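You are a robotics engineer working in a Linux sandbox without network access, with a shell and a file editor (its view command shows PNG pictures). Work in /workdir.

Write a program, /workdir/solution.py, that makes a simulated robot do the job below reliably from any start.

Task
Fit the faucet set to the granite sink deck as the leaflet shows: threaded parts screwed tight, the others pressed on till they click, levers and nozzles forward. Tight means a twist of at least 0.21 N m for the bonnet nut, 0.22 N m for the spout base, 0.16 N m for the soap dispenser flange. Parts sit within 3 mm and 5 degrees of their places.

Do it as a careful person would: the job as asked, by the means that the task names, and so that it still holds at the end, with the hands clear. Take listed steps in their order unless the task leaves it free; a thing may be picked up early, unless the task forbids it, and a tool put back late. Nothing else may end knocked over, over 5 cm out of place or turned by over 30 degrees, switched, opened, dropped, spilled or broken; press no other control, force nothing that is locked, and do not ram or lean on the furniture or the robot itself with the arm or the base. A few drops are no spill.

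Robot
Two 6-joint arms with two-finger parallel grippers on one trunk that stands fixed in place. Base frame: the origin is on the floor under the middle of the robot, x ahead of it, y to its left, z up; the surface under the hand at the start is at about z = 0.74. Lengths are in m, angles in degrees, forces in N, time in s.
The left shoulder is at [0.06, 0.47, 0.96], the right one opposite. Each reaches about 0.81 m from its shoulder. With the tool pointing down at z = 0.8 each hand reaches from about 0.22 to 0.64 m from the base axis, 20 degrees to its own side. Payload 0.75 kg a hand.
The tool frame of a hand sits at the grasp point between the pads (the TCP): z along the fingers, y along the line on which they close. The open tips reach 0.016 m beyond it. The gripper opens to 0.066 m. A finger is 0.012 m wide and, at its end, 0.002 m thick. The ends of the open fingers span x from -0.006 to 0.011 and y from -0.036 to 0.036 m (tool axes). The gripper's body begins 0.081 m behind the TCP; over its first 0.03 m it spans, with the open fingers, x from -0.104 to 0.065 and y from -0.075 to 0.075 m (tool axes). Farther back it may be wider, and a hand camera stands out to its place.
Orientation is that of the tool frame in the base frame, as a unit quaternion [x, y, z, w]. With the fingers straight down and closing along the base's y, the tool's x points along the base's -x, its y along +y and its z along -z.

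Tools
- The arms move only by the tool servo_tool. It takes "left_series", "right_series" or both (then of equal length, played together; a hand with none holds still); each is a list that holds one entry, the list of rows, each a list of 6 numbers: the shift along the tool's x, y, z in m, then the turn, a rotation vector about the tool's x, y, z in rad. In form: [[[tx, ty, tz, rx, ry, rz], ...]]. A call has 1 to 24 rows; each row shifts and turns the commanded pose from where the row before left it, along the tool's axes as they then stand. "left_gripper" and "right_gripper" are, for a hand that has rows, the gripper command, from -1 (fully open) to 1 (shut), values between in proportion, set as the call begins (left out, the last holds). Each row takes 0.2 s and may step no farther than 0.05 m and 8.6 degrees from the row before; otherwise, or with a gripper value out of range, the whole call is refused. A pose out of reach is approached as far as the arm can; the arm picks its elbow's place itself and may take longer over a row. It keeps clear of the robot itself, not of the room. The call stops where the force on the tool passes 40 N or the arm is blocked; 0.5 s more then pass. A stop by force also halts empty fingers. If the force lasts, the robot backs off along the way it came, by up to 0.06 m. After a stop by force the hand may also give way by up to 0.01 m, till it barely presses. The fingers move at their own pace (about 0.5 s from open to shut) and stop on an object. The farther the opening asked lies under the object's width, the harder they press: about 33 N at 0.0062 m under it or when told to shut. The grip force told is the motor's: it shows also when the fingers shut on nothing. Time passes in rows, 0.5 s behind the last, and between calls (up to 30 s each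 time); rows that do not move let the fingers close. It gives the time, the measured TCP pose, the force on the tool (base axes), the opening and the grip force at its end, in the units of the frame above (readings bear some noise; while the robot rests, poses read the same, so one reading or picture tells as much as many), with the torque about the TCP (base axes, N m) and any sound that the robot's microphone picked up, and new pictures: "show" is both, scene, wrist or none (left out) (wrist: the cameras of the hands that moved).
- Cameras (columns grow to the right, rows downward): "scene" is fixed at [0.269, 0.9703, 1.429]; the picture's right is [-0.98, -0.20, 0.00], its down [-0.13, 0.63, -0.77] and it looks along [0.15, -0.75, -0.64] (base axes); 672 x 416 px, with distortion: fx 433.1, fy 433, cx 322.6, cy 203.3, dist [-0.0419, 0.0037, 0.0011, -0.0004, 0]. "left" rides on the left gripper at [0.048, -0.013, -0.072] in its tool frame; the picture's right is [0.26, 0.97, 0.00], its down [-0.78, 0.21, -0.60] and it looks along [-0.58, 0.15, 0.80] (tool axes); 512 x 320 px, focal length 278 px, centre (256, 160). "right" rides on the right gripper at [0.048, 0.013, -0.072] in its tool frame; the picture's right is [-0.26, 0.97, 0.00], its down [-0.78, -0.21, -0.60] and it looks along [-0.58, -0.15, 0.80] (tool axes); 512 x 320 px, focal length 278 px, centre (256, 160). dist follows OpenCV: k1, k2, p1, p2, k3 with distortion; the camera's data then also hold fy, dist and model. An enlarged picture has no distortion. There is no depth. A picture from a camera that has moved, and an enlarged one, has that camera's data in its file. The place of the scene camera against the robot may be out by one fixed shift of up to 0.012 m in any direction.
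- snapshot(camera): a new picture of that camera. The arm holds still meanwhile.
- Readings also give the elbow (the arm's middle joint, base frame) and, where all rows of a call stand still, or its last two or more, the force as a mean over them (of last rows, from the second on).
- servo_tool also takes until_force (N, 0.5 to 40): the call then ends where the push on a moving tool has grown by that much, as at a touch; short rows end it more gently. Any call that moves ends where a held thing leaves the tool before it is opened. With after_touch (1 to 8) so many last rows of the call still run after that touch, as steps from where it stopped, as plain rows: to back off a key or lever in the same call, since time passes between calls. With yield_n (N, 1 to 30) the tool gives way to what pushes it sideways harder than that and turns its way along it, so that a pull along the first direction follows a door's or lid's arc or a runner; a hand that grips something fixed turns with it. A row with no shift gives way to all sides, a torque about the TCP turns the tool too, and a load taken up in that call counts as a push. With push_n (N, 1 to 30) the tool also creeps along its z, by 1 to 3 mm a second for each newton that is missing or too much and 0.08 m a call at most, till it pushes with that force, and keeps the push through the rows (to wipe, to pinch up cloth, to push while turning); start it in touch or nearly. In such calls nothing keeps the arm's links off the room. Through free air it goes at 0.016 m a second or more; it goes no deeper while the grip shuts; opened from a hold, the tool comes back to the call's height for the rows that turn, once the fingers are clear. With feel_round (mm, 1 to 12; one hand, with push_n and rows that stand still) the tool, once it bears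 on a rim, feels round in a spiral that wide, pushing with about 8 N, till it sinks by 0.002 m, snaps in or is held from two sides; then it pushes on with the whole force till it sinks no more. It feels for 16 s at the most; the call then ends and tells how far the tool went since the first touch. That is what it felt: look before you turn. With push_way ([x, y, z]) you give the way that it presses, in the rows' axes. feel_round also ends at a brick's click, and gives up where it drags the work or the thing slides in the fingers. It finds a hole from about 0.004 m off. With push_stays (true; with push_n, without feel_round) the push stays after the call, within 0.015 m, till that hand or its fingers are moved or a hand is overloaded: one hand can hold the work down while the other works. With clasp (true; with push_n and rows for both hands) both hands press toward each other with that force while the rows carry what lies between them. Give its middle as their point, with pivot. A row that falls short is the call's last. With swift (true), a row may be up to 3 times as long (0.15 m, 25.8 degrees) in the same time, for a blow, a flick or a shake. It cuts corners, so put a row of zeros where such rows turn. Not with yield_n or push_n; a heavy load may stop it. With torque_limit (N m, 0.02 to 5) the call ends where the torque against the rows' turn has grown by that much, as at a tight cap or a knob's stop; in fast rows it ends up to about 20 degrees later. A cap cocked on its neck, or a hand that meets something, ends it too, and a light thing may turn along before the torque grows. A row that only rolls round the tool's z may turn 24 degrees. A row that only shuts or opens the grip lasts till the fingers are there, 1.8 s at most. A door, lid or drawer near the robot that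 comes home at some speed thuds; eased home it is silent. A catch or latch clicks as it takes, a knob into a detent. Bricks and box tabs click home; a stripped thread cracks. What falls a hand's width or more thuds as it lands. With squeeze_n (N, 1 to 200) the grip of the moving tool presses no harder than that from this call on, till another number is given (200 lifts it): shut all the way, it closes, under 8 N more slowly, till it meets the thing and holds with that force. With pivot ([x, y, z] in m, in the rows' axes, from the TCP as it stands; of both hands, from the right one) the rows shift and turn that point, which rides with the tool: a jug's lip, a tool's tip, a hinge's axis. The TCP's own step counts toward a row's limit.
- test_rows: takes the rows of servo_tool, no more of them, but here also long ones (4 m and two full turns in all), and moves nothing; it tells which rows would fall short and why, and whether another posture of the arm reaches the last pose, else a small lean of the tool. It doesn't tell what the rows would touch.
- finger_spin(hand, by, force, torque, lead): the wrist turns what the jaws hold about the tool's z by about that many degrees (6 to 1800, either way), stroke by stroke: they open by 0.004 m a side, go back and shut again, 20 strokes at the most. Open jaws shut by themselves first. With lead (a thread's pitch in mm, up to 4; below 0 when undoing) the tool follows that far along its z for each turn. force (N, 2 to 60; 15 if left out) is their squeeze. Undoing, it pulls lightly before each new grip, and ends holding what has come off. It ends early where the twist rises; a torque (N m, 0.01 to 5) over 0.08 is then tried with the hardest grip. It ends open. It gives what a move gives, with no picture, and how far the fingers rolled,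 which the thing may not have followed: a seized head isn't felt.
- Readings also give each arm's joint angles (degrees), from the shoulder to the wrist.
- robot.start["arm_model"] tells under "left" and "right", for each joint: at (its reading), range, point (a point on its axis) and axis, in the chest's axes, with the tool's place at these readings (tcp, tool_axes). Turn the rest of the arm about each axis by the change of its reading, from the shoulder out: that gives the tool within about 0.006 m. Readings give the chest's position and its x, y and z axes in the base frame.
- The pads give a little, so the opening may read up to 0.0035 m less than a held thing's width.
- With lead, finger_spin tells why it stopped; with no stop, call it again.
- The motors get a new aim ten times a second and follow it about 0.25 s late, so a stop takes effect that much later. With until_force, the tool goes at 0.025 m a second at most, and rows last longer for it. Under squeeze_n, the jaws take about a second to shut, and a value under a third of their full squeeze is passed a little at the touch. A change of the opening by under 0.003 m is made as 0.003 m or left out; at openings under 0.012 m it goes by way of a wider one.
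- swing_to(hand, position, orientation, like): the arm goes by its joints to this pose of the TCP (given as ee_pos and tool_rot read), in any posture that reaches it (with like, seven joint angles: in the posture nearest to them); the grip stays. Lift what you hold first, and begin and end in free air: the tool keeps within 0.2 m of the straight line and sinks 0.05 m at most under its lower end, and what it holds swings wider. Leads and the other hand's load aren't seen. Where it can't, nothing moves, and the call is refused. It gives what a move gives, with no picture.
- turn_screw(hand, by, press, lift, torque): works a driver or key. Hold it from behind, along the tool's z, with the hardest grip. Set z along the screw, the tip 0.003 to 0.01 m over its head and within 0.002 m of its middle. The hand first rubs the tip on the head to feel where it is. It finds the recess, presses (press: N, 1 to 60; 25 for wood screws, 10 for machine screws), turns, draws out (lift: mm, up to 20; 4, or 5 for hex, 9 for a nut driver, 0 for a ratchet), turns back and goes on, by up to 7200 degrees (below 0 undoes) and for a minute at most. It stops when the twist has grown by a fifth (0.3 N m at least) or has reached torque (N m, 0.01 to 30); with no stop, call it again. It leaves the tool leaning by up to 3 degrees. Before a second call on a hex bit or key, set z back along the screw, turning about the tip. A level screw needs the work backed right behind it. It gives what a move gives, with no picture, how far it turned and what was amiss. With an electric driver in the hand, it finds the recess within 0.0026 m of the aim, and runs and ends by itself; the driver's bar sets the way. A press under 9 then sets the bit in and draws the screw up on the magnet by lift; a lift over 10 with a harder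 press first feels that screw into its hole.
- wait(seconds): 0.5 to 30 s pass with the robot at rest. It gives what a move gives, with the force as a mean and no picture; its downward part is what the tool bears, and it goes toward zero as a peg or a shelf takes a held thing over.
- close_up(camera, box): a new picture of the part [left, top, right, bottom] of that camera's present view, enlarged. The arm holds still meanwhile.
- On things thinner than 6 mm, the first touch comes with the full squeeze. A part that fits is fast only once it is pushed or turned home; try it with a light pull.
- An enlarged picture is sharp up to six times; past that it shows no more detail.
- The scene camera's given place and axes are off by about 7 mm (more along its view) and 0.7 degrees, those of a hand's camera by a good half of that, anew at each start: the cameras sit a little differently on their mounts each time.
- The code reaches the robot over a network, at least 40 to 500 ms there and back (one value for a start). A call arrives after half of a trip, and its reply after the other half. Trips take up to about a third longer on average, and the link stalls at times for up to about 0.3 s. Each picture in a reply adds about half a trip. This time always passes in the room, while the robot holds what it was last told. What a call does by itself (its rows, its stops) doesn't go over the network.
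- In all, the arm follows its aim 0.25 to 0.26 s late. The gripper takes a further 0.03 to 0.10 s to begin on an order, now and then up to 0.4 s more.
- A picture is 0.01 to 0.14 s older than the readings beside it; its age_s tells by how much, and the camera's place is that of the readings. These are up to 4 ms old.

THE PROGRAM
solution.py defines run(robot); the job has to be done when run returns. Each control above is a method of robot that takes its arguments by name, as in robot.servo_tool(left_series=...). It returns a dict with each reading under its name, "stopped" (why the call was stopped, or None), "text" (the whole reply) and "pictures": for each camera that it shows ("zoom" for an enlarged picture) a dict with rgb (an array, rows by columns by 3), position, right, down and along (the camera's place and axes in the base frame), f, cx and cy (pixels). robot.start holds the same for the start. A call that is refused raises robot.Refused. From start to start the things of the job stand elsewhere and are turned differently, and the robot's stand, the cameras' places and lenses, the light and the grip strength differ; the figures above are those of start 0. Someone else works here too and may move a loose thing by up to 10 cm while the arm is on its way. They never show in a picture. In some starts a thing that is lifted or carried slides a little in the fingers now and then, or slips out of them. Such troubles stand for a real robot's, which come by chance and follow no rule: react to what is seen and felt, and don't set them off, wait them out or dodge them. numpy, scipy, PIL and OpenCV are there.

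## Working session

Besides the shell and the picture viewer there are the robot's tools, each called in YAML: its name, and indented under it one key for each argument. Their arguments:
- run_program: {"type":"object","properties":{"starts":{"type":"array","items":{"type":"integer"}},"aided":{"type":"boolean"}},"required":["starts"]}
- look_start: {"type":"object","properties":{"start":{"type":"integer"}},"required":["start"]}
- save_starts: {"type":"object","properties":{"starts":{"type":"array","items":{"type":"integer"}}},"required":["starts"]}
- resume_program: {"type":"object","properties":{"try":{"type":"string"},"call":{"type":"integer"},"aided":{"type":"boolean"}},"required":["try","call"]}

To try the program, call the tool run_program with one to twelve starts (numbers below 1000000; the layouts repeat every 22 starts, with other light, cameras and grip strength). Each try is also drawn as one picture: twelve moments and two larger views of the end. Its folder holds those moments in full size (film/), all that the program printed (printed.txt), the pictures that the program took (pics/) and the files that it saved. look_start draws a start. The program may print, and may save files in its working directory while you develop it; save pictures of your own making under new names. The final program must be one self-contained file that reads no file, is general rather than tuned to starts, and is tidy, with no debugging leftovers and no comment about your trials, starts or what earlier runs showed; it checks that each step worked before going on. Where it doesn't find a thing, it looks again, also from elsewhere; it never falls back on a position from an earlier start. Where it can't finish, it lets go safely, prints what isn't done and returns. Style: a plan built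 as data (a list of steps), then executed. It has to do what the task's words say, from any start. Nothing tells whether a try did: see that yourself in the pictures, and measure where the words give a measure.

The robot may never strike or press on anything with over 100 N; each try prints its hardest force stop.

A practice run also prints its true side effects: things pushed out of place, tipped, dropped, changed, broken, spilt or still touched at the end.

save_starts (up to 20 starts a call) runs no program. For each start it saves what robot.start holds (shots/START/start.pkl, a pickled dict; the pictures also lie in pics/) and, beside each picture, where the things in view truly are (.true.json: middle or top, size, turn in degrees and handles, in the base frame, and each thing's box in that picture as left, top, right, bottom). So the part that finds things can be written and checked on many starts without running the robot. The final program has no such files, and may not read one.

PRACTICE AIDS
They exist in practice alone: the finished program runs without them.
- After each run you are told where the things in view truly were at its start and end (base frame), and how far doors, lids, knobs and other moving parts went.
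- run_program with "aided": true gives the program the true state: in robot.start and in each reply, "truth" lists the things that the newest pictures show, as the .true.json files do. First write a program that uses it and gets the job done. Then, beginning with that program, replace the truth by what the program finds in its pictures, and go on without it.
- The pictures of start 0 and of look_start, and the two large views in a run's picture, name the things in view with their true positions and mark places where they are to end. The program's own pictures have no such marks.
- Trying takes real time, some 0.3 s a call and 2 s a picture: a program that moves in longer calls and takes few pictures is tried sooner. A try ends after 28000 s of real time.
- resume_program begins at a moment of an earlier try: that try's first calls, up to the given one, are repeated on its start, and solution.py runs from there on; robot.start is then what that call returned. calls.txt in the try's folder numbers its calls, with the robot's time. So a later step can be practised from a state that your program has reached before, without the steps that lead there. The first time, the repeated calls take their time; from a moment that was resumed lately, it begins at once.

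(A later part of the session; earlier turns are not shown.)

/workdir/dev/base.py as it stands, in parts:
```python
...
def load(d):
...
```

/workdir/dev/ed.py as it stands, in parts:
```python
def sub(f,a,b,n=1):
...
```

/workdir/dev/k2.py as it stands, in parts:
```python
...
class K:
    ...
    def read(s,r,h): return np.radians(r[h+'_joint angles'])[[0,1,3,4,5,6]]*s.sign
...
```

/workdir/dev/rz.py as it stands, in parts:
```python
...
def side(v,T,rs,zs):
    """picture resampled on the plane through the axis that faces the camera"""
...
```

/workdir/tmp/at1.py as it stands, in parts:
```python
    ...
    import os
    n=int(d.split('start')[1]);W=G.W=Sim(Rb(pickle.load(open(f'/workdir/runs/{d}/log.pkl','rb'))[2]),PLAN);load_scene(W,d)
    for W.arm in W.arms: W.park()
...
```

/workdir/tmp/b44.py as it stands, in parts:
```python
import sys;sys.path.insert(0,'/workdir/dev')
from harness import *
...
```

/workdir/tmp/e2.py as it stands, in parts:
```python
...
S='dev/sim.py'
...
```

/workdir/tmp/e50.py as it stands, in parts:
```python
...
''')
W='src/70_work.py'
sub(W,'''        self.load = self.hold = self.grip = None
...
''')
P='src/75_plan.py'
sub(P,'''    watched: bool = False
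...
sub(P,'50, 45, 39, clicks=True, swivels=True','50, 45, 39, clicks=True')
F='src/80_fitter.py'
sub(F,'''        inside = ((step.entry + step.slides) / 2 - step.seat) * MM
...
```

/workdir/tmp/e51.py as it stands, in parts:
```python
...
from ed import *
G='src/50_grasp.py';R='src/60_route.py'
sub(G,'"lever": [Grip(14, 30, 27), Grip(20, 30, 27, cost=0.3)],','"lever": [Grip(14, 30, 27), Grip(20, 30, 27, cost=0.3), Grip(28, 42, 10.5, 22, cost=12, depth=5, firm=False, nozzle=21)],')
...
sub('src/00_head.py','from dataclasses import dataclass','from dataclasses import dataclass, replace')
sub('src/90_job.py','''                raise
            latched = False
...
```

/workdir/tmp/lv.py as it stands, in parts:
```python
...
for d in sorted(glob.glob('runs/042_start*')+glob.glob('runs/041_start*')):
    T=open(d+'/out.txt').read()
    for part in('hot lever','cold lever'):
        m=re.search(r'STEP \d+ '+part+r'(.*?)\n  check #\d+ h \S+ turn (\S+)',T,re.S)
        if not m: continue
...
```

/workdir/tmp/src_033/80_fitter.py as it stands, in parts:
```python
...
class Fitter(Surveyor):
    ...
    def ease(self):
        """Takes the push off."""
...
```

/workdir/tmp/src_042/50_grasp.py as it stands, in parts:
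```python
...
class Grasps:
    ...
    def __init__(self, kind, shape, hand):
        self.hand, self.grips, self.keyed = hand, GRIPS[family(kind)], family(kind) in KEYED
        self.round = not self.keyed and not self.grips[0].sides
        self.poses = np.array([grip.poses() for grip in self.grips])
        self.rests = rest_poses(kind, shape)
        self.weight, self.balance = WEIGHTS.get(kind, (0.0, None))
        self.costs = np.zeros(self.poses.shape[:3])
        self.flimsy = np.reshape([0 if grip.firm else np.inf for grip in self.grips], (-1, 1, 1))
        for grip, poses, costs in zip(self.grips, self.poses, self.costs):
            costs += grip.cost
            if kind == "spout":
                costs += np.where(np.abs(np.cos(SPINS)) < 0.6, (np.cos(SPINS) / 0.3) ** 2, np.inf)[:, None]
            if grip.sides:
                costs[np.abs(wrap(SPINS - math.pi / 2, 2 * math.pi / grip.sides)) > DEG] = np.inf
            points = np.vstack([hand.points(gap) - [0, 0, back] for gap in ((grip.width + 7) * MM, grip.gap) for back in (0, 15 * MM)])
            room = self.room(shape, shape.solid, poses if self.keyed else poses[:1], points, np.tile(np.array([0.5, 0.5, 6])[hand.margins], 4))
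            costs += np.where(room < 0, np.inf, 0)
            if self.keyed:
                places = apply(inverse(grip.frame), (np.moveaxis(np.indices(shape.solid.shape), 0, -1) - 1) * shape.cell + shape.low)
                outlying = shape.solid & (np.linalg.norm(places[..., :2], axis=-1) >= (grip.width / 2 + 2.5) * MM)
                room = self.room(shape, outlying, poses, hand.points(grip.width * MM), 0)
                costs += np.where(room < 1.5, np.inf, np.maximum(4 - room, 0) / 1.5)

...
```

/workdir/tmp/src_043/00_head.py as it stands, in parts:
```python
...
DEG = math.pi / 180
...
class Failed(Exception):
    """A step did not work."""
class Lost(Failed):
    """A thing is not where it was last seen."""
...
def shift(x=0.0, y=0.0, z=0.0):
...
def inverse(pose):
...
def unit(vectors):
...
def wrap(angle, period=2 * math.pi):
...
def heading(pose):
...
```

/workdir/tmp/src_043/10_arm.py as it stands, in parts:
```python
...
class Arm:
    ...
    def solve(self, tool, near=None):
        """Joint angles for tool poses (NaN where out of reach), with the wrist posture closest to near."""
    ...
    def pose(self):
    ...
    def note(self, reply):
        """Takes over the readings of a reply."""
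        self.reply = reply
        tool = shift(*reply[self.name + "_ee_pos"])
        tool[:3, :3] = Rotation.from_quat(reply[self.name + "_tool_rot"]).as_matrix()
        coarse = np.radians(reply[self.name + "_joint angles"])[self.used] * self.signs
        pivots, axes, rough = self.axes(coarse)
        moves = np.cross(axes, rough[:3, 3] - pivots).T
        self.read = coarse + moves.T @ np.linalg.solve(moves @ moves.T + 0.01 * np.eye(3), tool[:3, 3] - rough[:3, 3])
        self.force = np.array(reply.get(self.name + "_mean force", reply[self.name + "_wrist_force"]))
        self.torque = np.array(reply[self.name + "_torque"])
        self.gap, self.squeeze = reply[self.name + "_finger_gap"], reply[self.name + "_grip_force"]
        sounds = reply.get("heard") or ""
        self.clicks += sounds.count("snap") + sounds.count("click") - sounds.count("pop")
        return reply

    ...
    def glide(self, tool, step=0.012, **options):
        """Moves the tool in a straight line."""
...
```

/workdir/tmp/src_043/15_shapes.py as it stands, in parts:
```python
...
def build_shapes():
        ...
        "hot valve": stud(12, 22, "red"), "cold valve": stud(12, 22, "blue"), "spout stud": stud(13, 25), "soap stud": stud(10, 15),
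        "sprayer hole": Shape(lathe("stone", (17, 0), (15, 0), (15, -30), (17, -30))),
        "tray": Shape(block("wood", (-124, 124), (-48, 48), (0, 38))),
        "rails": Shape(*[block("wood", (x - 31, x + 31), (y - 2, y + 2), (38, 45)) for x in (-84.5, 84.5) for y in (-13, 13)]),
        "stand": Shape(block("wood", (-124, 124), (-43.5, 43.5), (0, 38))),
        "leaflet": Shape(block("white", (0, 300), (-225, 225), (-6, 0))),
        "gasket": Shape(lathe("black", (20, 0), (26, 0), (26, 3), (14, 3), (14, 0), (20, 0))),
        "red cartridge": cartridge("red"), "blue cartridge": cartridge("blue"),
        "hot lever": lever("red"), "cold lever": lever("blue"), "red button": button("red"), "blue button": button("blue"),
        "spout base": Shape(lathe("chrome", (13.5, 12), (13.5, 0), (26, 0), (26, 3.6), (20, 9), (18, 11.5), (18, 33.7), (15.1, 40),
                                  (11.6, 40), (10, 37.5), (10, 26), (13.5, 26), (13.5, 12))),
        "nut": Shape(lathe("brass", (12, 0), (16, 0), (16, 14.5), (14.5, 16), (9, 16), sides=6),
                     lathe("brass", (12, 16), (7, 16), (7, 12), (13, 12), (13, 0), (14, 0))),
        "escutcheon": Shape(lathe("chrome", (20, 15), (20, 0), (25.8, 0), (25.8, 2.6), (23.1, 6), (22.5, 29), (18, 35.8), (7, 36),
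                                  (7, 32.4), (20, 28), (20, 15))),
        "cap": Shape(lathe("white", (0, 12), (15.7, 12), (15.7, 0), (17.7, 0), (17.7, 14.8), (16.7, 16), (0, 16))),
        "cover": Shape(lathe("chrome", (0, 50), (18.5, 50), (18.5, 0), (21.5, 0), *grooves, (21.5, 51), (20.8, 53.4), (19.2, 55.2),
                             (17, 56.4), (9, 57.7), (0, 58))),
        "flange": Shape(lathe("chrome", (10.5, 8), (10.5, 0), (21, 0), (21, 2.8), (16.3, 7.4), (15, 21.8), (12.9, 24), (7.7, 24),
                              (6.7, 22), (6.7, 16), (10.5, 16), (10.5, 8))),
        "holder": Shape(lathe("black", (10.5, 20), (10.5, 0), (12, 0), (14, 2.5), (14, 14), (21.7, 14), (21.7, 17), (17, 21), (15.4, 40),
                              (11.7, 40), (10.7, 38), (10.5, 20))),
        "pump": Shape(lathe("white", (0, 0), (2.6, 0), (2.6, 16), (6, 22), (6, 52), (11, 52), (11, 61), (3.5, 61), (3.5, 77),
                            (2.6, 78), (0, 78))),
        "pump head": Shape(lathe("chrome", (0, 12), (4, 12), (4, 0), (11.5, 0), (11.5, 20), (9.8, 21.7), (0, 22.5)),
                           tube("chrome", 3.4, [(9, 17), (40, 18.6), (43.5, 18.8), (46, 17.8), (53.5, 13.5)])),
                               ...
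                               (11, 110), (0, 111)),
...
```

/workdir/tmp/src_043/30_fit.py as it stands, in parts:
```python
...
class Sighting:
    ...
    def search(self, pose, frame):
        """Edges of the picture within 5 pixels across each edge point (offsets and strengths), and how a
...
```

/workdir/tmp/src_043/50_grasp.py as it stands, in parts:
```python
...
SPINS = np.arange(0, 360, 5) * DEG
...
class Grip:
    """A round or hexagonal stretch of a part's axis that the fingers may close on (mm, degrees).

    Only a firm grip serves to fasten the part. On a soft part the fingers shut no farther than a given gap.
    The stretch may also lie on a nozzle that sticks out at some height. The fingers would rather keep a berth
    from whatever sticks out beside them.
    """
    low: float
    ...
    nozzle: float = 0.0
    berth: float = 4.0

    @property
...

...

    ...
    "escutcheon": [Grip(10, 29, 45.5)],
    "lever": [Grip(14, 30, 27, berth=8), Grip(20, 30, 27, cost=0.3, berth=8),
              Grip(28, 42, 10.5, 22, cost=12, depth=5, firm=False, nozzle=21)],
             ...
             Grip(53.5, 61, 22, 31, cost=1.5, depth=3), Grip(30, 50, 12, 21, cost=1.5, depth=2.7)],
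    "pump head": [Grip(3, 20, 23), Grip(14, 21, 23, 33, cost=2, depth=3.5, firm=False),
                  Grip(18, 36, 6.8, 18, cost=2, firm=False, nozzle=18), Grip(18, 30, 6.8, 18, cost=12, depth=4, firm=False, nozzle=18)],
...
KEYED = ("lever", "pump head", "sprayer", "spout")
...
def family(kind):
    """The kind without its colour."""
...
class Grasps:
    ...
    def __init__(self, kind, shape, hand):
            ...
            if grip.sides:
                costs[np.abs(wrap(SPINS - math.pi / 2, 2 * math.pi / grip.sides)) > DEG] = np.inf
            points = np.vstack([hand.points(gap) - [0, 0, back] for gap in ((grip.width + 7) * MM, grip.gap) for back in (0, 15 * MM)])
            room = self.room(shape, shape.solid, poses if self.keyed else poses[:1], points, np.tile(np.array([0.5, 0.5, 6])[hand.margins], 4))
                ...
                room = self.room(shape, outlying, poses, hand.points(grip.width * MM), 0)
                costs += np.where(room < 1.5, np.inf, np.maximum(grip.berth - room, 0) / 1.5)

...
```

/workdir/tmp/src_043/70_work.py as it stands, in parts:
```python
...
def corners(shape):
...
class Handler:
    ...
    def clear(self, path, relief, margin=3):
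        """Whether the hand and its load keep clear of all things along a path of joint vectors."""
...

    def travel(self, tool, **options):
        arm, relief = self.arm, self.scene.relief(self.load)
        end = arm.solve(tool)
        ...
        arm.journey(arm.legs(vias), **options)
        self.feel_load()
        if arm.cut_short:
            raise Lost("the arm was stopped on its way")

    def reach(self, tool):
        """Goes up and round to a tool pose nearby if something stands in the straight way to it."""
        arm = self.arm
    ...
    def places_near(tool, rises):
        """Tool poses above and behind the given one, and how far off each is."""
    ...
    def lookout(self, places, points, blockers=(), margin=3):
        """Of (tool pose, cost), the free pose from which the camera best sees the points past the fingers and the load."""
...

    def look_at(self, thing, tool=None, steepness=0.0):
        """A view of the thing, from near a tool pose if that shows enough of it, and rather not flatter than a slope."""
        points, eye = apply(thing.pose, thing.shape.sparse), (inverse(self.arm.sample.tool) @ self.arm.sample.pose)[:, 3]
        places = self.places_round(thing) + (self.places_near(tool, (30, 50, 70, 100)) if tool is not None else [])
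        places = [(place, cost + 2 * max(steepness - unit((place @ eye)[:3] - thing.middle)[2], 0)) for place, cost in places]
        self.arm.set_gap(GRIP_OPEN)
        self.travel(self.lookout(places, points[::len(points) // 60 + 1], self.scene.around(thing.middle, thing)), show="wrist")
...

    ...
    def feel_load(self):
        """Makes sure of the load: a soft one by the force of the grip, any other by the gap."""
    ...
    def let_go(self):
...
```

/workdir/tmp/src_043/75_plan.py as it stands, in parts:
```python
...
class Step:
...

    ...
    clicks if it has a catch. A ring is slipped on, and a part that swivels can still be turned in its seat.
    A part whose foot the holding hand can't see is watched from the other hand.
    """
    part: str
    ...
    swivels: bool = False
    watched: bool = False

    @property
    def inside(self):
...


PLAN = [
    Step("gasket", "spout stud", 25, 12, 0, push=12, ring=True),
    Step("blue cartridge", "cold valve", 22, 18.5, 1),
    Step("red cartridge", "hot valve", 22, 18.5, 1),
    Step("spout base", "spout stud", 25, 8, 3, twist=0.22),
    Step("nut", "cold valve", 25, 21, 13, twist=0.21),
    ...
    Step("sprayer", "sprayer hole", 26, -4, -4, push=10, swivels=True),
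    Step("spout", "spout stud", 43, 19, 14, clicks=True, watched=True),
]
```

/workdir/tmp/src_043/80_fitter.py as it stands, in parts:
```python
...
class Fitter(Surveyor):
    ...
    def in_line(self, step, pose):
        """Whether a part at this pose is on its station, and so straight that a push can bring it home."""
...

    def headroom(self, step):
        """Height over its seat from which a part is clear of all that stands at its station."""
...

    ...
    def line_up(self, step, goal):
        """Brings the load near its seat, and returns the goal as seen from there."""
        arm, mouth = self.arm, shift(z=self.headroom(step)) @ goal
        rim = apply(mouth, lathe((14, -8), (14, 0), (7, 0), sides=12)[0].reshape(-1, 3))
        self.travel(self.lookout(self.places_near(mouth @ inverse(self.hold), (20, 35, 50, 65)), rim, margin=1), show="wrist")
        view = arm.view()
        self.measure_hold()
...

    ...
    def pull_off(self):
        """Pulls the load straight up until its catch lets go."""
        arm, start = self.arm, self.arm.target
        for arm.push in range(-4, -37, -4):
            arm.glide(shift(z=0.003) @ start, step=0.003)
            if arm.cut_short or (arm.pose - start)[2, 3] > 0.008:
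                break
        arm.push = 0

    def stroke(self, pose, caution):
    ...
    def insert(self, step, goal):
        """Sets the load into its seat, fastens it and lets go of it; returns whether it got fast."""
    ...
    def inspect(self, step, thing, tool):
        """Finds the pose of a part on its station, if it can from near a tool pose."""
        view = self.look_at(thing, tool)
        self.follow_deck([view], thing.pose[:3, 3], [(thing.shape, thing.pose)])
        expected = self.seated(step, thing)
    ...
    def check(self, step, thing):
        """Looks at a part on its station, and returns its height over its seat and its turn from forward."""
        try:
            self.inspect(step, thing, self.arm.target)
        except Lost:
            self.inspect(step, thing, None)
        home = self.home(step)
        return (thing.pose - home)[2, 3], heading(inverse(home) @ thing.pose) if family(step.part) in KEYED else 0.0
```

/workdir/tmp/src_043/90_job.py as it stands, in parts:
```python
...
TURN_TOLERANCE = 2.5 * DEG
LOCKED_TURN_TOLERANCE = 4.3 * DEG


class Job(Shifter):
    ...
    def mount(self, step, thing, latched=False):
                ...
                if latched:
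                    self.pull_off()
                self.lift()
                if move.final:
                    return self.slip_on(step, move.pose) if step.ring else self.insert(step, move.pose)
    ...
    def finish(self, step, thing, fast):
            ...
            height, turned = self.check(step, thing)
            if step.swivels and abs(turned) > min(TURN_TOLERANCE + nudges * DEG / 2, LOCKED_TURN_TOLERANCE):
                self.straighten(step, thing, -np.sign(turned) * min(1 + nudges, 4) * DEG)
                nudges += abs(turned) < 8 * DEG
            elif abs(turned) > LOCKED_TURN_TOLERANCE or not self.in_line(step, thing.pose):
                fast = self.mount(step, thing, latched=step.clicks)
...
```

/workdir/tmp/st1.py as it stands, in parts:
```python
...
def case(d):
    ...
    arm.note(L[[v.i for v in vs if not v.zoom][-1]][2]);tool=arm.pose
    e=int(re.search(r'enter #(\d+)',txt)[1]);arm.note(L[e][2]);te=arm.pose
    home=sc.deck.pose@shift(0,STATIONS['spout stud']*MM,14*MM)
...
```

```bash
cd /workdir && cat src/60_route.py
```

```text
# ---------------------------------------------------------------- routes

DETOUR, DEAD_END, HOPELESS = 2.5, 30, 60


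@dataclass
class Move:
    """Take a part with this arm and grasp, and bring it to the pose, which is its goal, a rest or one from which it topples."""
    cost: float
    arm: Arm
    grip: Grip
    grasp: np.ndarray
    pose: np.ndarray
    final: bool
    topples: bool = False

    def __lt__(self, other):
        return self.cost < other.cost


def stroke_costs(costs, steps):
    """Cost of starting at each spin and turning clockwise by so many steps of spin."""
    return np.mean([np.roll(costs, k, 1) for k in range(steps + 1)], 0)


class Router:
    """Chooses the arm and grasp that get a part to its goal, if need be by way of a free spot on the table."""

    def __init__(self, scene, arms):
        self.scene, self.arms, self.known, self.setbacks = scene, arms, {}, []

    def grasps(self, thing):
        if thing.kind not in self.known:
            self.known[thing.kind] = Grasps(thing.kind, thing.shape, self.scene.hand)
        return self.known[thing.kind]

    def best(self, grasps, arm, taking, leaving, pose, final):
        """The cheapest move, given the costs of the grasps at both ends."""
        total = taking + grasps.shared(leaving)
        grip, spin, pitch = np.unravel_index(total.argmin(), total.shape)
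        if not grasps.keyed:
            pose = pose @ turn(2, SPINS[leaving[grip, :, pitch].argmin()] - SPINS[spin])
        return Move(total.min(), arm, grasps.grips[grip], grasps.poses[grip, spin, pitch], pose, final)

    def aversion(self, grasps, arm):
        """Extra cost of the grasps that are like those of moves which went wrong, the more the oftener that happened."""
        costs = np.zeros(grasps.costs.shape)
        for count, move in enumerate(self.setbacks):
            same_pitch = np.exp(-((grasps.poses[..., 2, :3] - move.grasp[2, :3]) ** 2).sum(-1) / 0.07)
            same_spin = (grasps.poses[..., :3, 1] @ move.grasp[:3, 1]) ** 2
            costs += (move.arm is arm) * 2 ** (count + 1) * same_pitch * (1 + same_spin)
        return np.minimum(costs, 18)

    def spots(self, relief, radius):
        """Free places among the things on the table, the roomiest first."""
        area = ConvexHull(self.scene.area).equations
        grid = np.stack(np.meshgrid(np.arange(0.27, 0.6, 0.006), np.arange(-0.5, 0.5, 0.006)), -1).reshape(-1, 2)
        grid = grid[(grid @ area[:, :2].T + area[:, 2] < -radius).all(1)]
        room = cv2.distanceTransform((relief.maps[0] < relief.table).astype(np.uint8), cv2.DIST_L2, 5)[relief.cells(grid)] * relief.CELL
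        spots = []
        for index in np.argsort(np.abs(grid[:, 1]) / 6 - np.minimum(room, radius + 0.04)):
            if room[index] > radius and all(np.linalg.norm(grid[index] - spot) > 0.045 for spot in spots):
                spots.append(grid[index])
        return spots[:24]

    def onward(self, grasps, pose, relief, finishing, budget):
        """Cost of taking a part up again from this pose and getting it home."""
        upright = pose[2, 2] > 0.99 and grasps.round
        rest = {arm: grasps.shared(costs) + self.aversion(grasps, arm) for arm, costs in finishing.items()}
        return min((grasps.rate(arm, pose, relief, budget - costs, upright) + costs).min() for arm, costs in rest.items())

    def with_caution(self, search, thing, *details):
        """The move that a search finds with wide margins round all things, else with narrower ones."""
        for caution in (1.0, 0.33, 0.0):
            move = search(thing, *details, self.scene.relief(thing, caution))
            if move.cost < HOPELESS:
                return move
        raise Failed(f"there is no way to get at the {thing.kind}")

    def next_move(self, thing, goal, step):
        return self.with_caution(self.search, thing, goal, step)

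    def next_turn(self, thing, goal):
        return self.with_caution(self.search_turn, thing, goal)

    def regrasp(self, thing, threaded):
        return self.with_caution(self.search_hold, thing, threaded)

    def push_on(self, thing):
        return self.with_caution(self.search_push, thing)

    def search(self, thing, goal, step, relief):
        """The first move of the cheapest way to bring a part to its goal."""
        grasps = self.grasps(thing)
        taking = {arm: grasps.rate(arm, thing.pose, relief) + self.aversion(grasps, arm) for arm in self.arms}
        fitting = {arm: grasps.rate(arm, goal, relief, any_spin=not grasps.keyed) + grasps.flimsy for arm in self.arms}
        if step.twist:
            fitting = {arm: np.minimum(stroke_costs(costs, 12), stroke_costs(costs, 6) + 1.5) for arm, costs in fitting.items()}
        best = min(self.best(grasps, arm, taking[arm], fitting[arm], goal, True) for arm in self.arms)
        best.cost, finishing = min(best.cost, HOPELESS), dict(fitting)
        for angle in np.arange(-160, 181, 20) * DEG if thing.kind == "sprayer" else ():
            pose, detour = goal @ turn(2, angle), DETOUR + abs(angle)
            for arm in self.arms:
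                leaving = grasps.rate(arm, pose, relief, best.cost - detour) + detour + grasps.flimsy
                finishing[arm] = np.minimum(finishing[arm], leaving)
                best = min(best, self.best(grasps, arm, taking[arm], leaving, pose, True))
        least = DETOUR + 1 + sum(min(costs.min() for costs in end.values()) for end in (taking, finishing))
        for pose, detour in self.stopovers(thing, relief):
            if best.cost <= least:
                break
            for arm in self.arms:
                budget = best.cost - detour - min(costs.min() for costs in finishing.values()) - grasps.shared(taking[arm])
                leaving = grasps.rate(arm, shift(z=2.5 * MM) @ pose, relief, budget, grasps.round)
                move = self.best(grasps, arm, taking[arm], leaving + detour, pose, False)
                if move < best:
                    progress = angle_between(thing.pose[:3, 2], UP) - angle_between(pose[:3, 2], UP)
                    move.cost += min(self.onward(grasps, pose, relief, finishing, best.cost - move.cost), DEAD_END - 5 * progress)
                    best = min(best, move)
        if best.cost > DEAD_END and STANDING in RESTS[family(thing.kind)]:
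            return next(self.topplings(thing, taking, relief), best)
        return best

    def topplings(self, thing, taking, relief):
        """Moves that let a part which lies awkwardly go just over a free spot, so that it lands another way; the most upright first."""
        grasps, spots = self.grasps(thing), self.spots(relief, 0.04)[:3]
        for lean in np.arange(0, angle_between(thing.pose[:3, 2], UP) - 45 * DEG, 15 * DEG):
            moves = [Move(HOPELESS, *[None] * 5)]
            for spot, yaw, roll, arm in itertools.product(spots, SPINS[::9], SPINS[::18] if grasps.keyed else [0], self.arms):
                pose = turn(2, yaw) @ turn(1, lean) @ turn(2, roll)
                pose = shift(*spot, self.scene.table + 0.015 - apply(pose, thing.shape.sparse)[:, 2].min()) @ pose
                leaving = grasps.rate(arm, pose, relief, min(moves).cost - grasps.shared(taking[arm]), grasps.round)
                moves.append(self.best(grasps, arm, taking[arm], leaving, pose, False))
            if min(moves).cost < HOPELESS:
                yield replace(min(moves), topples=True)

    def search_turn(self, thing, goal, relief):
        """The move that turns a part in its seat as far as it can towards its goal."""
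        grasps, moves = self.grasps(thing), []
        angle = heading(inverse(thing.pose) @ goal)
        for arm in self.arms:
            worst = grasps.rate(arm, thing.pose, relief)
            for turned in np.linspace(0, angle, int(abs(angle) / (15 * DEG)) + 2)[1:]:
                pose = thing.pose @ turn(2, turned)
                worst = np.maximum(worst, grasps.rate(arm, pose, relief, np.where(np.isfinite(worst), np.inf, 0)))
                moves.append(self.best(grasps, arm, worst, 10 * abs(angle - turned), pose, True))
        return min(moves)

    def search_hold(self, thing, threaded, relief):
        """The move that takes hold of a part where it is."""
        grasps, moves = self.grasps(thing), []
        for arm in self.arms:
            costs = grasps.rate(arm, thing.pose, relief) + grasps.flimsy
            if threaded:
                costs += stroke_costs(grasps.rate(arm, thing.pose, relief, any_spin=True), 6)
            moves.append(self.best(grasps, arm, costs, np.zeros_like(costs), thing.pose, True))
        return min(moves)

    def search_push(self, thing, relief):
        """The move that sets the fingertips on a part's top, as upright as can be."""
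        inner, outer, height = TOPS[family(thing.kind)]
        grip, moves = Grip(height, height, 0, inner + outer - 2), []
        grasps = (turn(2, SPINS)[:, None] @ shift(z=height * MM) @ hand_down(0, PITCHES[np.abs(PITCHES) < 50 * DEG])).reshape(-1, 4, 4)
        grasps = grasps @ shift(-3 * MM, 0, -16.5 * MM)
        tools = thing.pose @ grasps
        shared = relief.crowding(apply(tools, self.scene.hand.points(grip.gap)), self.scene.hand.margins) + 30 * (1 + grasps[:, 2, 2])
        for arm in self.arms:
            costs = shared + posture_costs(arm, tools)
            moves.append(Move(costs.min(), arm, grip, grasps[costs.argmin()], thing.pose, True))
        return min(moves)

    def drag(self, handle, motion):
        """The move that holds a stud while the deck makes a motion, best with one finger behind it."""
        scene, grasps = self.scene, self.grasps(handle)
        after = [thing if thing.loose else thing.moved(motion) for thing in scene.things if thing is not handle]
        ends = (handle.pose, scene.relief(handle)), (motion @ handle.pose, scene.relief(things=after))
        slip = 5 * (1 - np.abs((handle.pose @ grasps.poses)[..., :3, 1] @ unit((ends[1][0] - handle.pose)[:3, 3])))
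        costs = {arm: sum(grasps.rate(arm, *end) for end in ends) + slip for arm in self.arms}
        return min(self.best(grasps, arm, costs[arm], np.zeros_like(costs[arm]), motion @ handle.pose, True) for arm in self.arms)

    def nudge(self, edge, motion):
        """The arm and tool pose with which the shut fingers push along an edge's x while it makes a motion."""
        yaws, tilts = np.meshgrid(np.arange(-60, 61, 10) * DEG, np.arange(20, 71, 5) * DEG)
        tools = edge @ hand_down(yaws.ravel(), tilts.ravel()) @ shift(-3 * MM, 0, -16.5 * MM)
        shared = self.scene.relief().crowding(apply(shift(-0.02) @ tools, self.scene.hand.points(0)), self.scene.hand.margins)
        shared += 3 * (1 - tools[:, :3, 2] @ edge[:3, 0])
        costs = [shared + posture_costs(arm, tools) + posture_costs(arm, motion @ tools) for arm in self.arms]
        if np.min(costs) >= HOPELESS:
            raise Failed("there is no way to push the deck back")
        which, index = np.unravel_index(np.argmin(costs), np.shape(costs))
        return self.arms[which], tools[index]

    def clear_away(self, thing, coming):
        """The move that takes a part to a spot which stays free when other things come."""
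        grasps, moves = self.grasps(thing), [Move(HOPELESS, *[None] * 5)]
        later = self.scene.relief(thing, things=self.scene.things + coming)
        taking = {arm: np.minimum(*[grasps.rate(arm, thing.pose, self.scene.relief(thing, caution)) + risk for caution, risk in ((1, 0), (0.33, 3))])
                  for arm in self.arms}
        for (pose, detour), arm in itertools.product(self.stopovers(thing, later), self.arms):
            if min(moves).cost > DETOUR + 1 + taking[arm].min():
                leaving = grasps.rate(arm, shift(z=2.5 * MM) @ pose, later, min(moves).cost - detour - grasps.shared(taking[arm]), grasps.round)
                moves.append(self.best(grasps, arm, taking[arm], leaving + detour, pose, False))
        if min(moves).cost >= HOPELESS:
            raise Failed(f"there is no way to clear the {thing.kind} away")
        return min(moves)

    def aside(self, arm, thing, hold):
        """A pose on the table at which an arm can leave the part that it holds, else the one where it took it."""
        relief, hand, options = self.scene.relief(thing), self.scene.hand, [(HOPELESS, thing.pose)]
        for pose, detour in self.stopovers(thing, relief):
            poses = pose @ turn(2, [0] if self.grasps(thing).keyed else SPINS[::3])
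            tools = shift(z=2.5 * MM) @ poses @ inverse(hold)
            costs = detour + posture_costs(arm, tools) + relief.crowding(apply(tools, hand.points(arm.gap + 0.012)), hand.margins)
            options.append((costs.min(), poses[costs.argmin()]))
        return min(options, key=MERIT)[1]

    def stopovers(self, thing, relief):
        """Poses in which a part can be left on the table and taken anew, with the cost of doing so."""
        grasps = self.grasps(thing)
        for spot in self.spots(relief, 0.02):
            for rest, oddness in grasps.rests:
                for yaw in SPINS[::6] if grasps.keyed or abs(rest[2, 2]) < 0.99 else [0] if grasps.round else SPINS[:12:3]:
                    pose = shift(*spot, self.scene.table) @ turn(2, yaw) @ rest
                    if not relief.touches(apply(pose, thing.shape.sparse), 2).any():
                        yield pose, DETOUR + 2 * oddness
```

```bash
cd /workdir && cat > tmp/spin.py <<'E'
import sys;sys.path.insert(0,'/workdir/dev')
from harness import *
import re
def calls(d):
    with open(d+'/log.pkl','rb') as f:
        while True:
            try: e=pickle.load(f)
            except EOFError: return
            if e[0]!='note': yield e
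for d in sys.argv[1:]:
    d='runs/'+d;T=open(d+'/out.txt').read();want={}
    for part in('cold lever','hot lever','pump head'):
        m=re.search(r'STEP \d+ '+part+r'(.*?)\n  check #(\d+) h \S+ turn (\S+)',T,re.S)
        if not m: continue
        e=re.findall(r'  enter #(\d+)',m[1]);g=re.findall(r'  grab #\d+ (\w) cost (\d+) grip [a-z ]+? (\d\S+) tilt (\d+)',m[1])
        if not e: continue
        i=[p.part for p in PLAN].index(part);S=pickle.load(open(sorted(glob.glob(f'{d}/snap_{i+1}_*.pkl') or glob.glob(f'{d}/snap_{i}_*.pkl'))[0],'rb'))
        deck=[p for k,p,l in S['things'] if k=='deck'][0]
        gaps=re.findall(r'\] gap ([\d.]+)',m[1][m[1].rindex('  enter #'):]);gaps=[x for x in gaps if float(x)<33]
        want[int(e[-1])]=(part,g[-1],deck,m[3],gaps[-1] if gaps else '')
    if not want: continue
    for n,(name,k,r) in enumerate(calls(d)):
        if n in want:
            part,g,deck,t,ge=want[n];h='left' if g[0]=='l' else 'right';R=Rotation.from_quat(r[h+'_tool_rot']).as_matrix();y=deck[:3,:3].T@R[:,1]
            print(d[5:],part,g,'spin %.0f'%((math.degrees(math.atan2(y[1],y[0]))+180)%180-90),'gap',round(r[h+'_finger_gap']*1e3,1),ge,'turn',t,flush=True)
        if n>=max(want): break
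E
(OMP_NUM_THREADS=1 timeout 200 python3 tmp/spin.py 043_start42 043_start61 043_start75 043_start78 043_start83 043_start44 042_start20 042_start21 042_start25 > tmp/sA.txt 2>&1 &) ; OMP_NUM_THREADS=1 timeout 200 python3 tmp/spin.py 043_start46 043_start49 043_start43 043_start1 042_start30 042_start32 042_start33 042_start37 042_start56 > tmp/sB.txt 2>&1; sleep 3; cat tmp/sA.txt tmp/sB.txt | sort -k2,3 | tr -d "'"
```

```text
042_start20 cold lever (l, 3, 20/9.0, 30) spin -28 gap 26.9 26.9 turn -0.4
042_start21 cold lever (r, 2, 20/9.0, 25) spin 29 gap 27.3 27.3 turn 2.1
042_start25 cold lever (l, 2, 14/9.0, 15) spin -25 gap 27.2 27.2 turn -0.5
042_start30 cold lever (r, 2, 14/9.0, 40) spin 25 gap 27.2 27.2 turn 0.2
042_start32 cold lever (l, 1, 14/9.0, 35) spin -14 gap 27.3 27.3 turn 6.0
042_start33 cold lever (l, 0, 14/9.0, 15) spin -8 gap 29.1 29.0 turn 0.7
042_start37 cold lever (l, 2, 20/9.0, 30) spin -25 gap 27.0 27.0 turn -0.6
042_start56 cold lever (r, 1, 14/9.0, 15) spin -22 gap 27.0 27.0 turn -0.2
043_start1 cold lever (l, 4, 20/9.0, 35) spin -15 gap 26.9 27.2 turn 5.2
043_start42 cold lever (l, 2, 14/9.0, 35) spin -6 gap 29.0 29.0 turn 1.7
043_start43 cold lever (r, 3, 20/9.0, 20) spin 20 gap 26.9 26.9 turn -1.2
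043_start44 cold lever (l, 1, 14/9.0, 20) spin -12 gap 28.8 27.3 turn 13.3
043_start46 cold lever (r, 2, 14/9.0, 35) spin 1 gap 29.2 29.2 turn 0.0
043_start49 cold lever (r, 2, 14/9.0, 25) spin 8 gap 29.0 29.0 turn -2.1
043_start61 cold lever (l, 2, 14/9.0, 25) spin -9 gap 29.2 27.2 turn 18.6
043_start75 cold lever (l, 4, 20/9.0, 60) spin 2 gap 29.1 29.3 turn 0.3
043_start78 cold lever (r, 1, 14/9.0, 10) spin 12 gap 28.7 27.3 turn -13.2
043_start83 cold lever (l, 2, 14/9.0, 25) spin -9 gap 29.1 29.1 turn 0.3
042_start20 hot lever (l, 2, 14/9.0, 5) spin -26 gap 27.2 27.2 turn -0.2
042_start21 hot lever (l, 2, 20/9.0, 20) spin -33 gap 25.7 25.4 turn -2.7
042_start25 hot lever (l, 1, 14/9.0, 10) spin -25 gap 27.2 27.2 turn -0.2
042_start30 hot lever (l, 1, 14/9.0, 15) spin 22 gap 27.2 27.2 turn 0.1
042_start32 hot lever (l, 1, 14/9.0, 15) spin -22 gap 27.3 27.3 turn -0.1
042_start33 hot lever (l, 1, 14/9.0, 10) spin 8 gap 28.7 27.3 turn -13.3
042_start37 hot lever (l, 1, 14/9.0, 20) spin -19 gap 27.3 27.3 turn 0.3
042_start56 hot lever (l, 1, 14/9.0, 25) spin 9 gap 28.9 27.4 turn -13.8
043_start1 hot lever (l, 1, 14/9.0, 15) spin 6 gap 29.2 29.2 turn -1.0
043_start42 hot lever (l, 2, 14/9.0, 5) spin -12 gap 28.7 27.4 turn 12.6
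043_start43 hot lever (l, 4, 20/9.0, 20) spin -21 gap 26.0 26.0 turn -1.1
043_start44 hot lever (l, 2, 14/9.0, 40) spin -8 gap 29.1 29.1 turn 0.1
043_start46 hot lever (l, 1, 14/9.0, 20) spin -4 gap 29.2 29.2 turn 0.4
043_start49 hot lever (l, 1, 14/9.0, 10) spin -8 gap 28.3 27.3 turn -1.4
043_start61 hot lever (l, 2, 14/9.0, 10) spin -13 gap 28.6 27.2 turn 13.1
043_start75 hot lever (l, 9, 20/9.0, 55) spin -13 gap 27.4 27.2 turn 4.6
043_start78 hot lever (l, 1, 14/9.0, 25) spin -0 gap 29.0 29.4 turn 0.2
043_start83 hot lever (l, 2, 14/9.0, 10) spin -13 gap 28.8 28.5 turn 2.5
042_start21 pump head (r, 1, 3/9.0, 20) spin 0 gap 23.0 23.0 turn -0.4
042_start25 pump head (r, 1, 3/9.0, 35) spin 12 gap 22.4 22.4 turn 0.5
042_start30 pump head (r, 1, 3/9.0, 20) spin 22 gap 22.1 22.4 turn -0.4
042_start32 pump head (r, 1, 3/9.0, 25) spin 18 gap 22.4 22.4 turn 3.7
042_start33 pump head (l, 1, 3/9.0, 25) spin -16 gap 22.4 22.4 turn -3.9
042_start37 pump head (r, 1, 3/9.0, 25) spin 6 gap 23.1 23.1 turn 0.7
042_start56 pump head (r, 1, 3/9.0, 15) spin -18 gap 22.4 22.4 turn -1.7
043_start1 pump head (r, 1, 3/9.0, 35) spin 24 gap 22.4 22.1 turn 7.7
043_start42 pump head (r, 1, 3/9.0, 15) spin 22 gap 22.1 22.1 turn 1.5
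043_start43 pump head (r, 1, 3/9.0, 25) spin 0 gap 23.0 21.2 turn 10.6
043_start44 pump head (l, 1, 3/9.0, 15) spin -23 gap 22.2 21.3 turn 1.8
043_start46 pump head (r, 1, 3/9.0, 15) spin 20 gap 22.1 22.1 turn -0.6
043_start49 pump head (r, 1, 3/9.0, 20) spin -15 gap 22.0 22.0 turn 0.4
043_start61 pump head (r, 1, 3/9.0, 15) spin -25 gap 22.1 22.1 turn 0.1
043_start78 pump head (r, 2, 3/9.0, 10) spin 30 gap 22.0 21.3 turn 3.5
043_start83 pump head (r, 1, 3/9.0, 10) spin -4 gap 23.0 23.0 turn -0.4
```

```bash
cd /workdir && python3 - <<'E'
import sys;sys.path.insert(0,'dev')
from ed import *
f='src/50_grasp.py'
sub(f,'''"""A round or hexagonal stretch of a part's axis that the fingers may close on (mm, degrees).''','''"""A round or many-sided stretch of a part's axis that the fingers may close on (mm, degrees).''')
sub(f,"""    The stretch may also lie on a nozzle that sticks out at some height. The fingers would rather keep a berth
    from whatever sticks out beside them.
""","""    The stretch may also lie on a nozzle that sticks out at some height. One with sides is held by two flats,
    since it turns in the fingers if it is held by its corners.
""")
sub(f,"""    berth: float = 4.0
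""","")
sub(f,"""    "lever": [Grip(14, 30, 27, berth=8), Grip(20, 30, 27, cost=0.3, berth=8),""","""    "lever": [Grip(14, 30, 27, sides=8), Grip(20, 30, 27, sides=8, cost=0.5),""")
sub(f,"np.maximum(grip.berth - room, 0) / 1.5","np.maximum(4 - room, 0) / 1.5")
sub(f,'"pump head": [Grip(3, 20, 23),','"pump head": [Grip(3, 20, 23, sides=8),')
sub(f,"""                costs[np.abs(wrap(SPINS - math.pi / 2, 2 * math.pi / grip.sides)) > DEG] = np.inf
""","""                costs[np.abs(wrap(SPINS - math.pi / grip.sides, 2 * math.pi / grip.sides)) > 3 * DEG] += 3 if self.keyed else np.inf
""")

f='src/70_work.py'
sub(f,'''    def travel(self, tool, **options):
        arm, relief''','''    def travel(self, tool, restarts=3, **options):
        """Goes to a tool pose by a free way. Under a heavy load the shoulder may stall, so such a way is begun anew."""
        arm, relief''')
sub(f,'''        self.feel_load()
        if arm.cut_short:
            raise Lost("the arm was stopped on its way")
''','''        self.feel_load()
        if arm.cut_short and arm.burden and restarts:
            self.travel(tool, restarts - 1, **options)
        elif arm.cut_short:
            raise Lost("the arm was stopped on its way")
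''')
sub(f,'''    def look_at(self, thing, tool=None, steepness=0.0):
        """A view of the thing, from near a tool pose if that shows enough of it, and rather not flatter than a slope."""
''','''    def look_at(self, thing, tool=None, steepness=0.0, frontal=False):
        """A view of the thing, from near a tool pose if that shows enough of it.

        It is rather not flatter than a slope, and if frontal rather not from the thing's side.
        """
''')
sub(f,'''        places = [(place, cost + 2 * max(steepness - unit((place @ eye)[:3] - thing.middle)[2], 0)) for place, cost in places]
''','''        sights = [unit((place @ eye)[:3] - thing.middle) for place, _ in places]
        places = [(place, cost + 2 * max(steepness - sight[2], 0) + frontal * (sight @ thing.pose[:3, 1]) ** 2)
                  for (place, cost), sight in zip(places, sights)]
''')

f='src/80_fitter.py'
sub(f,'''        self.travel(self.lookout(self.places_near(mouth @ inverse(self.hold), (20, 35, 50, 65)), rim, margin=1), show="wrist")
''','''        places = self.places_near(mouth @ inverse(self.hold), (20, 35, 50, 65))
        if arm.burden:
            relief, over = self.scene.relief(self.load), arm.solve(shift(z=0.02) @ mouth @ inverse(self.hold))
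            places = [(place, cost + 2 * (not self.clear(np.linspace(arm.solve(place), over, 10), relief, 2))) for place, cost in places]
        self.travel(self.lookout(places, rim, margin=1), show="wrist")
''')
sub(f,'''        """Brings the load near its seat, and returns the goal as seen from there."""
''','''        """Brings the load near its seat, and returns the goal as seen from there. A heavy one is left a straight way on."""
''')
sub(f,'''        """Pulls the load straight up until its catch lets go."""
        arm, start = self.arm, self.arm.target
        for arm.push in range(-4, -37, -4):
            arm.glide(shift(z=0.003) @ start, step=0.003)
            if arm.cut_short or (arm.pose - start)[2, 3] > 0.008:
                break
        arm.push = 0
''','''        """Pulls the load straight up until its catch lets go, but no harder than the fingers can hold on."""
        arm, start = self.arm, self.arm.target
        for arm.push in range(-4, -29, -4):
            arm.glide(shift(z=0.003) @ start, step=0.003)
            if arm.clicks < 0 or (arm.pose - start)[2, 3] > 0.008:
                arm.push = 0
                return
        arm.ease()
        kind = self.load.kind
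        self.let_go()
        raise Failed(f"the {kind} does not come off again")
''')
sub(f,'''        view = self.look_at(thing, tool)
''','''        view = self.look_at(thing, tool, frontal=tool is None and family(step.part) in KEYED)
''')
sub(f,'''        """Looks at a part on its station, and returns its height over its seat and its turn from forward."""
        try:
            self.inspect(step, thing, self.arm.target)
        except Lost:
            self.inspect(step, thing, None)
        home = self.home(step)
        return (thing.pose - home)[2, 3], heading(inverse(home) @ thing.pose) if family(step.part) in KEYED else 0.0
''','''        """Looks at a part on its station, and returns its height over its seat and its turn from forward.

        Before it counts as missing, or as one that has to come off again, it is looked at from elsewhere.
        """
        try:
            self.inspect(step, thing, self.arm.target)
            doubtful = not step.swivels and self.has_to_come_off(step, thing)
        except Lost:
            doubtful = True
        if doubtful:
            self.inspect(step, thing, None)
        return (thing.pose - self.home(step))[2, 3], self.askew(step, thing)
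''')
sub(f,'''    def headroom(self, step):''','''    def askew(self, step, thing):
        """By how much a lever or nozzle on its station is turned from forward."""
        return heading(inverse(self.home(step)) @ thing.pose) if family(step.part) in KEYED else 0.0

    def has_to_come_off(self, step, thing):
        return abs(self.askew(step, thing)) > step.leeway * DEG or not self.in_line(step, thing.pose)

    def headroom(self, step):''')

f='src/75_plan.py'
sub(f,'''    A part whose foot the holding hand can't see is watched from the other hand.
''','''    A part whose foot the holding hand can't see is watched from the other hand. One that ends up turned by more
    than its leeway (degrees) is fitted anew.
''')
sub(f,'''    watched: bool = False
''','''    watched: bool = False
    leeway: float = 4.3
''')
sub(f,'clicks=True, watched=True),','clicks=True, watched=True, leeway=5.5),')

f='src/90_job.py'
sub(f,'''LOCKED_TURN_TOLERANCE = 4.3 * DEG
''','')
sub(f,'min(TURN_TOLERANCE + nudges * DEG / 2, LOCKED_TURN_TOLERANCE)','min(TURN_TOLERANCE + nudges * DEG / 2, step.leeway * DEG)')
sub(f,'elif abs(turned) > LOCKED_TURN_TOLERANCE or not self.in_line(step, thing.pose):','elif self.has_to_come_off(step, thing):')
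sub(f,'''                    self.pull_off()
''','''                    self.pull_off()
                    self.router.setbacks.append(move)
''')
E
grep -n "LOCKED_TURN\|def travel\|def look_at\|def pull_off" dev/*.py src/*.py | head; cat dev/sim.py | cut -c1-220 | head -70
```

```text
dev/sim.py:39:    def look_at(s,thing,tool=None,*a):
dev/sim.py:68:    def travel(s,tool,**o):
src/70_work.py:84:    def travel(self, tool, restarts=3, **options):
src/70_work.py:170:    def look_at(self, thing, tool=None, steepness=0.0, frontal=False):
src/80_fitter.py:192:    def pull_off(self):
"""offline kinematic robot for checking routes: python3 dev/sim.py START..."""
import sys;sys.path.insert(0,'/workdir/dev')
import lib,traceback
from lib import *
def fmt(x,k=1000,n=0): return '['+' '.join(f'{v*k:.{n}f}' for v in np.ravel(x))+']'
class Rb:
    class Refused(Exception): pass
    def __init__(s,start): s.start=start
N=dict(calls=0,rows=0,pics=0)
class G: W=None
def play(self,path,rest=2,show='none',**o):
    self.reply={'time_s':0}
    if not len(path): return
    self.goal=path[-1]
    assert not np.isnan(path).any()
    self.read=self.goal;N['calls']+=1;N['rows']+=len(path)+rest;N['pics']+=show!='none';self.cut_short=False;self.aim_known=True
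    bad=~((np.array(path)>self.limits[:,0]-5*DEG)&(np.array(path)<self.limits[:,1]+[5*DEG,1.5*DEG,5*DEG,5*DEG,5*DEG,5*DEG])).all()
    if bad: print('   LIMITS',np.degrees(path[-1]))
Arm.play=play
Arm.swing=lambda s,q:play(s,[q]) or True
Arm.view=lambda s:None
def fingers(s,gap,**o):
    s.squeeze=5;s.set_gap(gap);s.gap=gap if gap>0.001 and abs(gap-.0465)>1e-6 else G.W.pending
Arm.fingers=fingers
_sg=Arm.set_gap
def sg(s,g):
    _sg(s,g)
    if not G.W.load and g>0 and abs(g-.0465)>1e-6: s.gap=g
Arm.set_gap=sg
class Sim(Job):
    log=[]
    def survey(s,steps):
        if s.failed: raise SystemExit
        if s.deck_place is None: s.deck_place=s.scene.deck.pose
    def free_hand(s): s.failed=bool(s.to_do)
    def sight(s,t,v): pass
    def measure_hold(s): s.rival_holds=[s.hold]
    def follow_deck(s,*a): return np.eye(4)
    def look_at(s,thing,tool=None,*a):
        super().look_at(thing,tool,*a);v=s.arm.sample.with_gap(GRIP_OPEN);P=apply(thing.pose,thing.shape.sparse)
        vis=v.within(v.tool@inverse(s.arm.target)).shows(P,s.scene.around(thing.middle,thing)).mean()
        if vis<.6: s.log.append(f'(look{vis:.1f})')
    def grab(s,thing,move):
        s.pending=move.grip.width*MM;s.log.append(('' if thing.kind==s.step.part else f'[{thing.kind}]')+f'{move.arm.name[0]}{move.cost:.0f}'+('' if move.final else '>'));super().grab(thing,move)
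    def drag(s,side,pose):
        d=s.scene.deck.pose;r=super().drag(side,pose);s.log.append(f'(DRAG {side} {fmt((pose-d)[:2,3])} {heading(inverse(s.deck_place)@pose)/DEG:.0f} {r})');return r
    def line_up(self,step,goal):
        arm, mouth = self.arm, shift(z=self.headroom(step)) @ goal
        rim = apply(mouth, lathe((14, -8), (14, 0), (7, 0), sides=12)[0].reshape(-1, 3))
        t=self.lookout(self.places_near(mouth @ inverse(self.hold), (20, 35, 50, 65)), rim, margin=1);self.travel(t)
        v=arm.sample.with_gap(arm.gap);vis=v.within(v.tool@inverse(t)).shows(rim,[(self.load.shape,t@self.hold)]).mean()
        if vis<.5: self.log.append(f'(vis{vis:.1f})')
        # straight glide to the mouth must be free
        rel=self.scene.relief(self.load,.33);top=shift(z=.018)@mouth@inverse(self.hold)
        return goal
        q=arm.goal;self.reach(top)
        if arm.goal is not q: self.log.append('(round)')
        for h in np.linspace(self.headroom(step)+.018,0,12):
            T=shift(z=h)@goal@inverse(self.hold);arm.glide(T)
            if not arm.comfortable(arm.goal): self.log.append('(UNCOMF)');break
        return goal
    def enter(s,step,seat): return seat
    def tow(s,step,thing):
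        p=thing.pose;r=super().tow(step,thing)
        if r:
            st=s.scene.of_kind('stand')[0];st.pose=shift(*(thing.pose-p)[:3,3])@st.pose;s.log.append(f'(TOW {fmt((thing.pose-p)[:3,3])})')
        return r
    def travel(s,tool,**o):
        if s.load and s.load.kind=='spout':
            a=s.arm;j=a.journey;g=s.router.grasps(s.load);q0=a.goal
```

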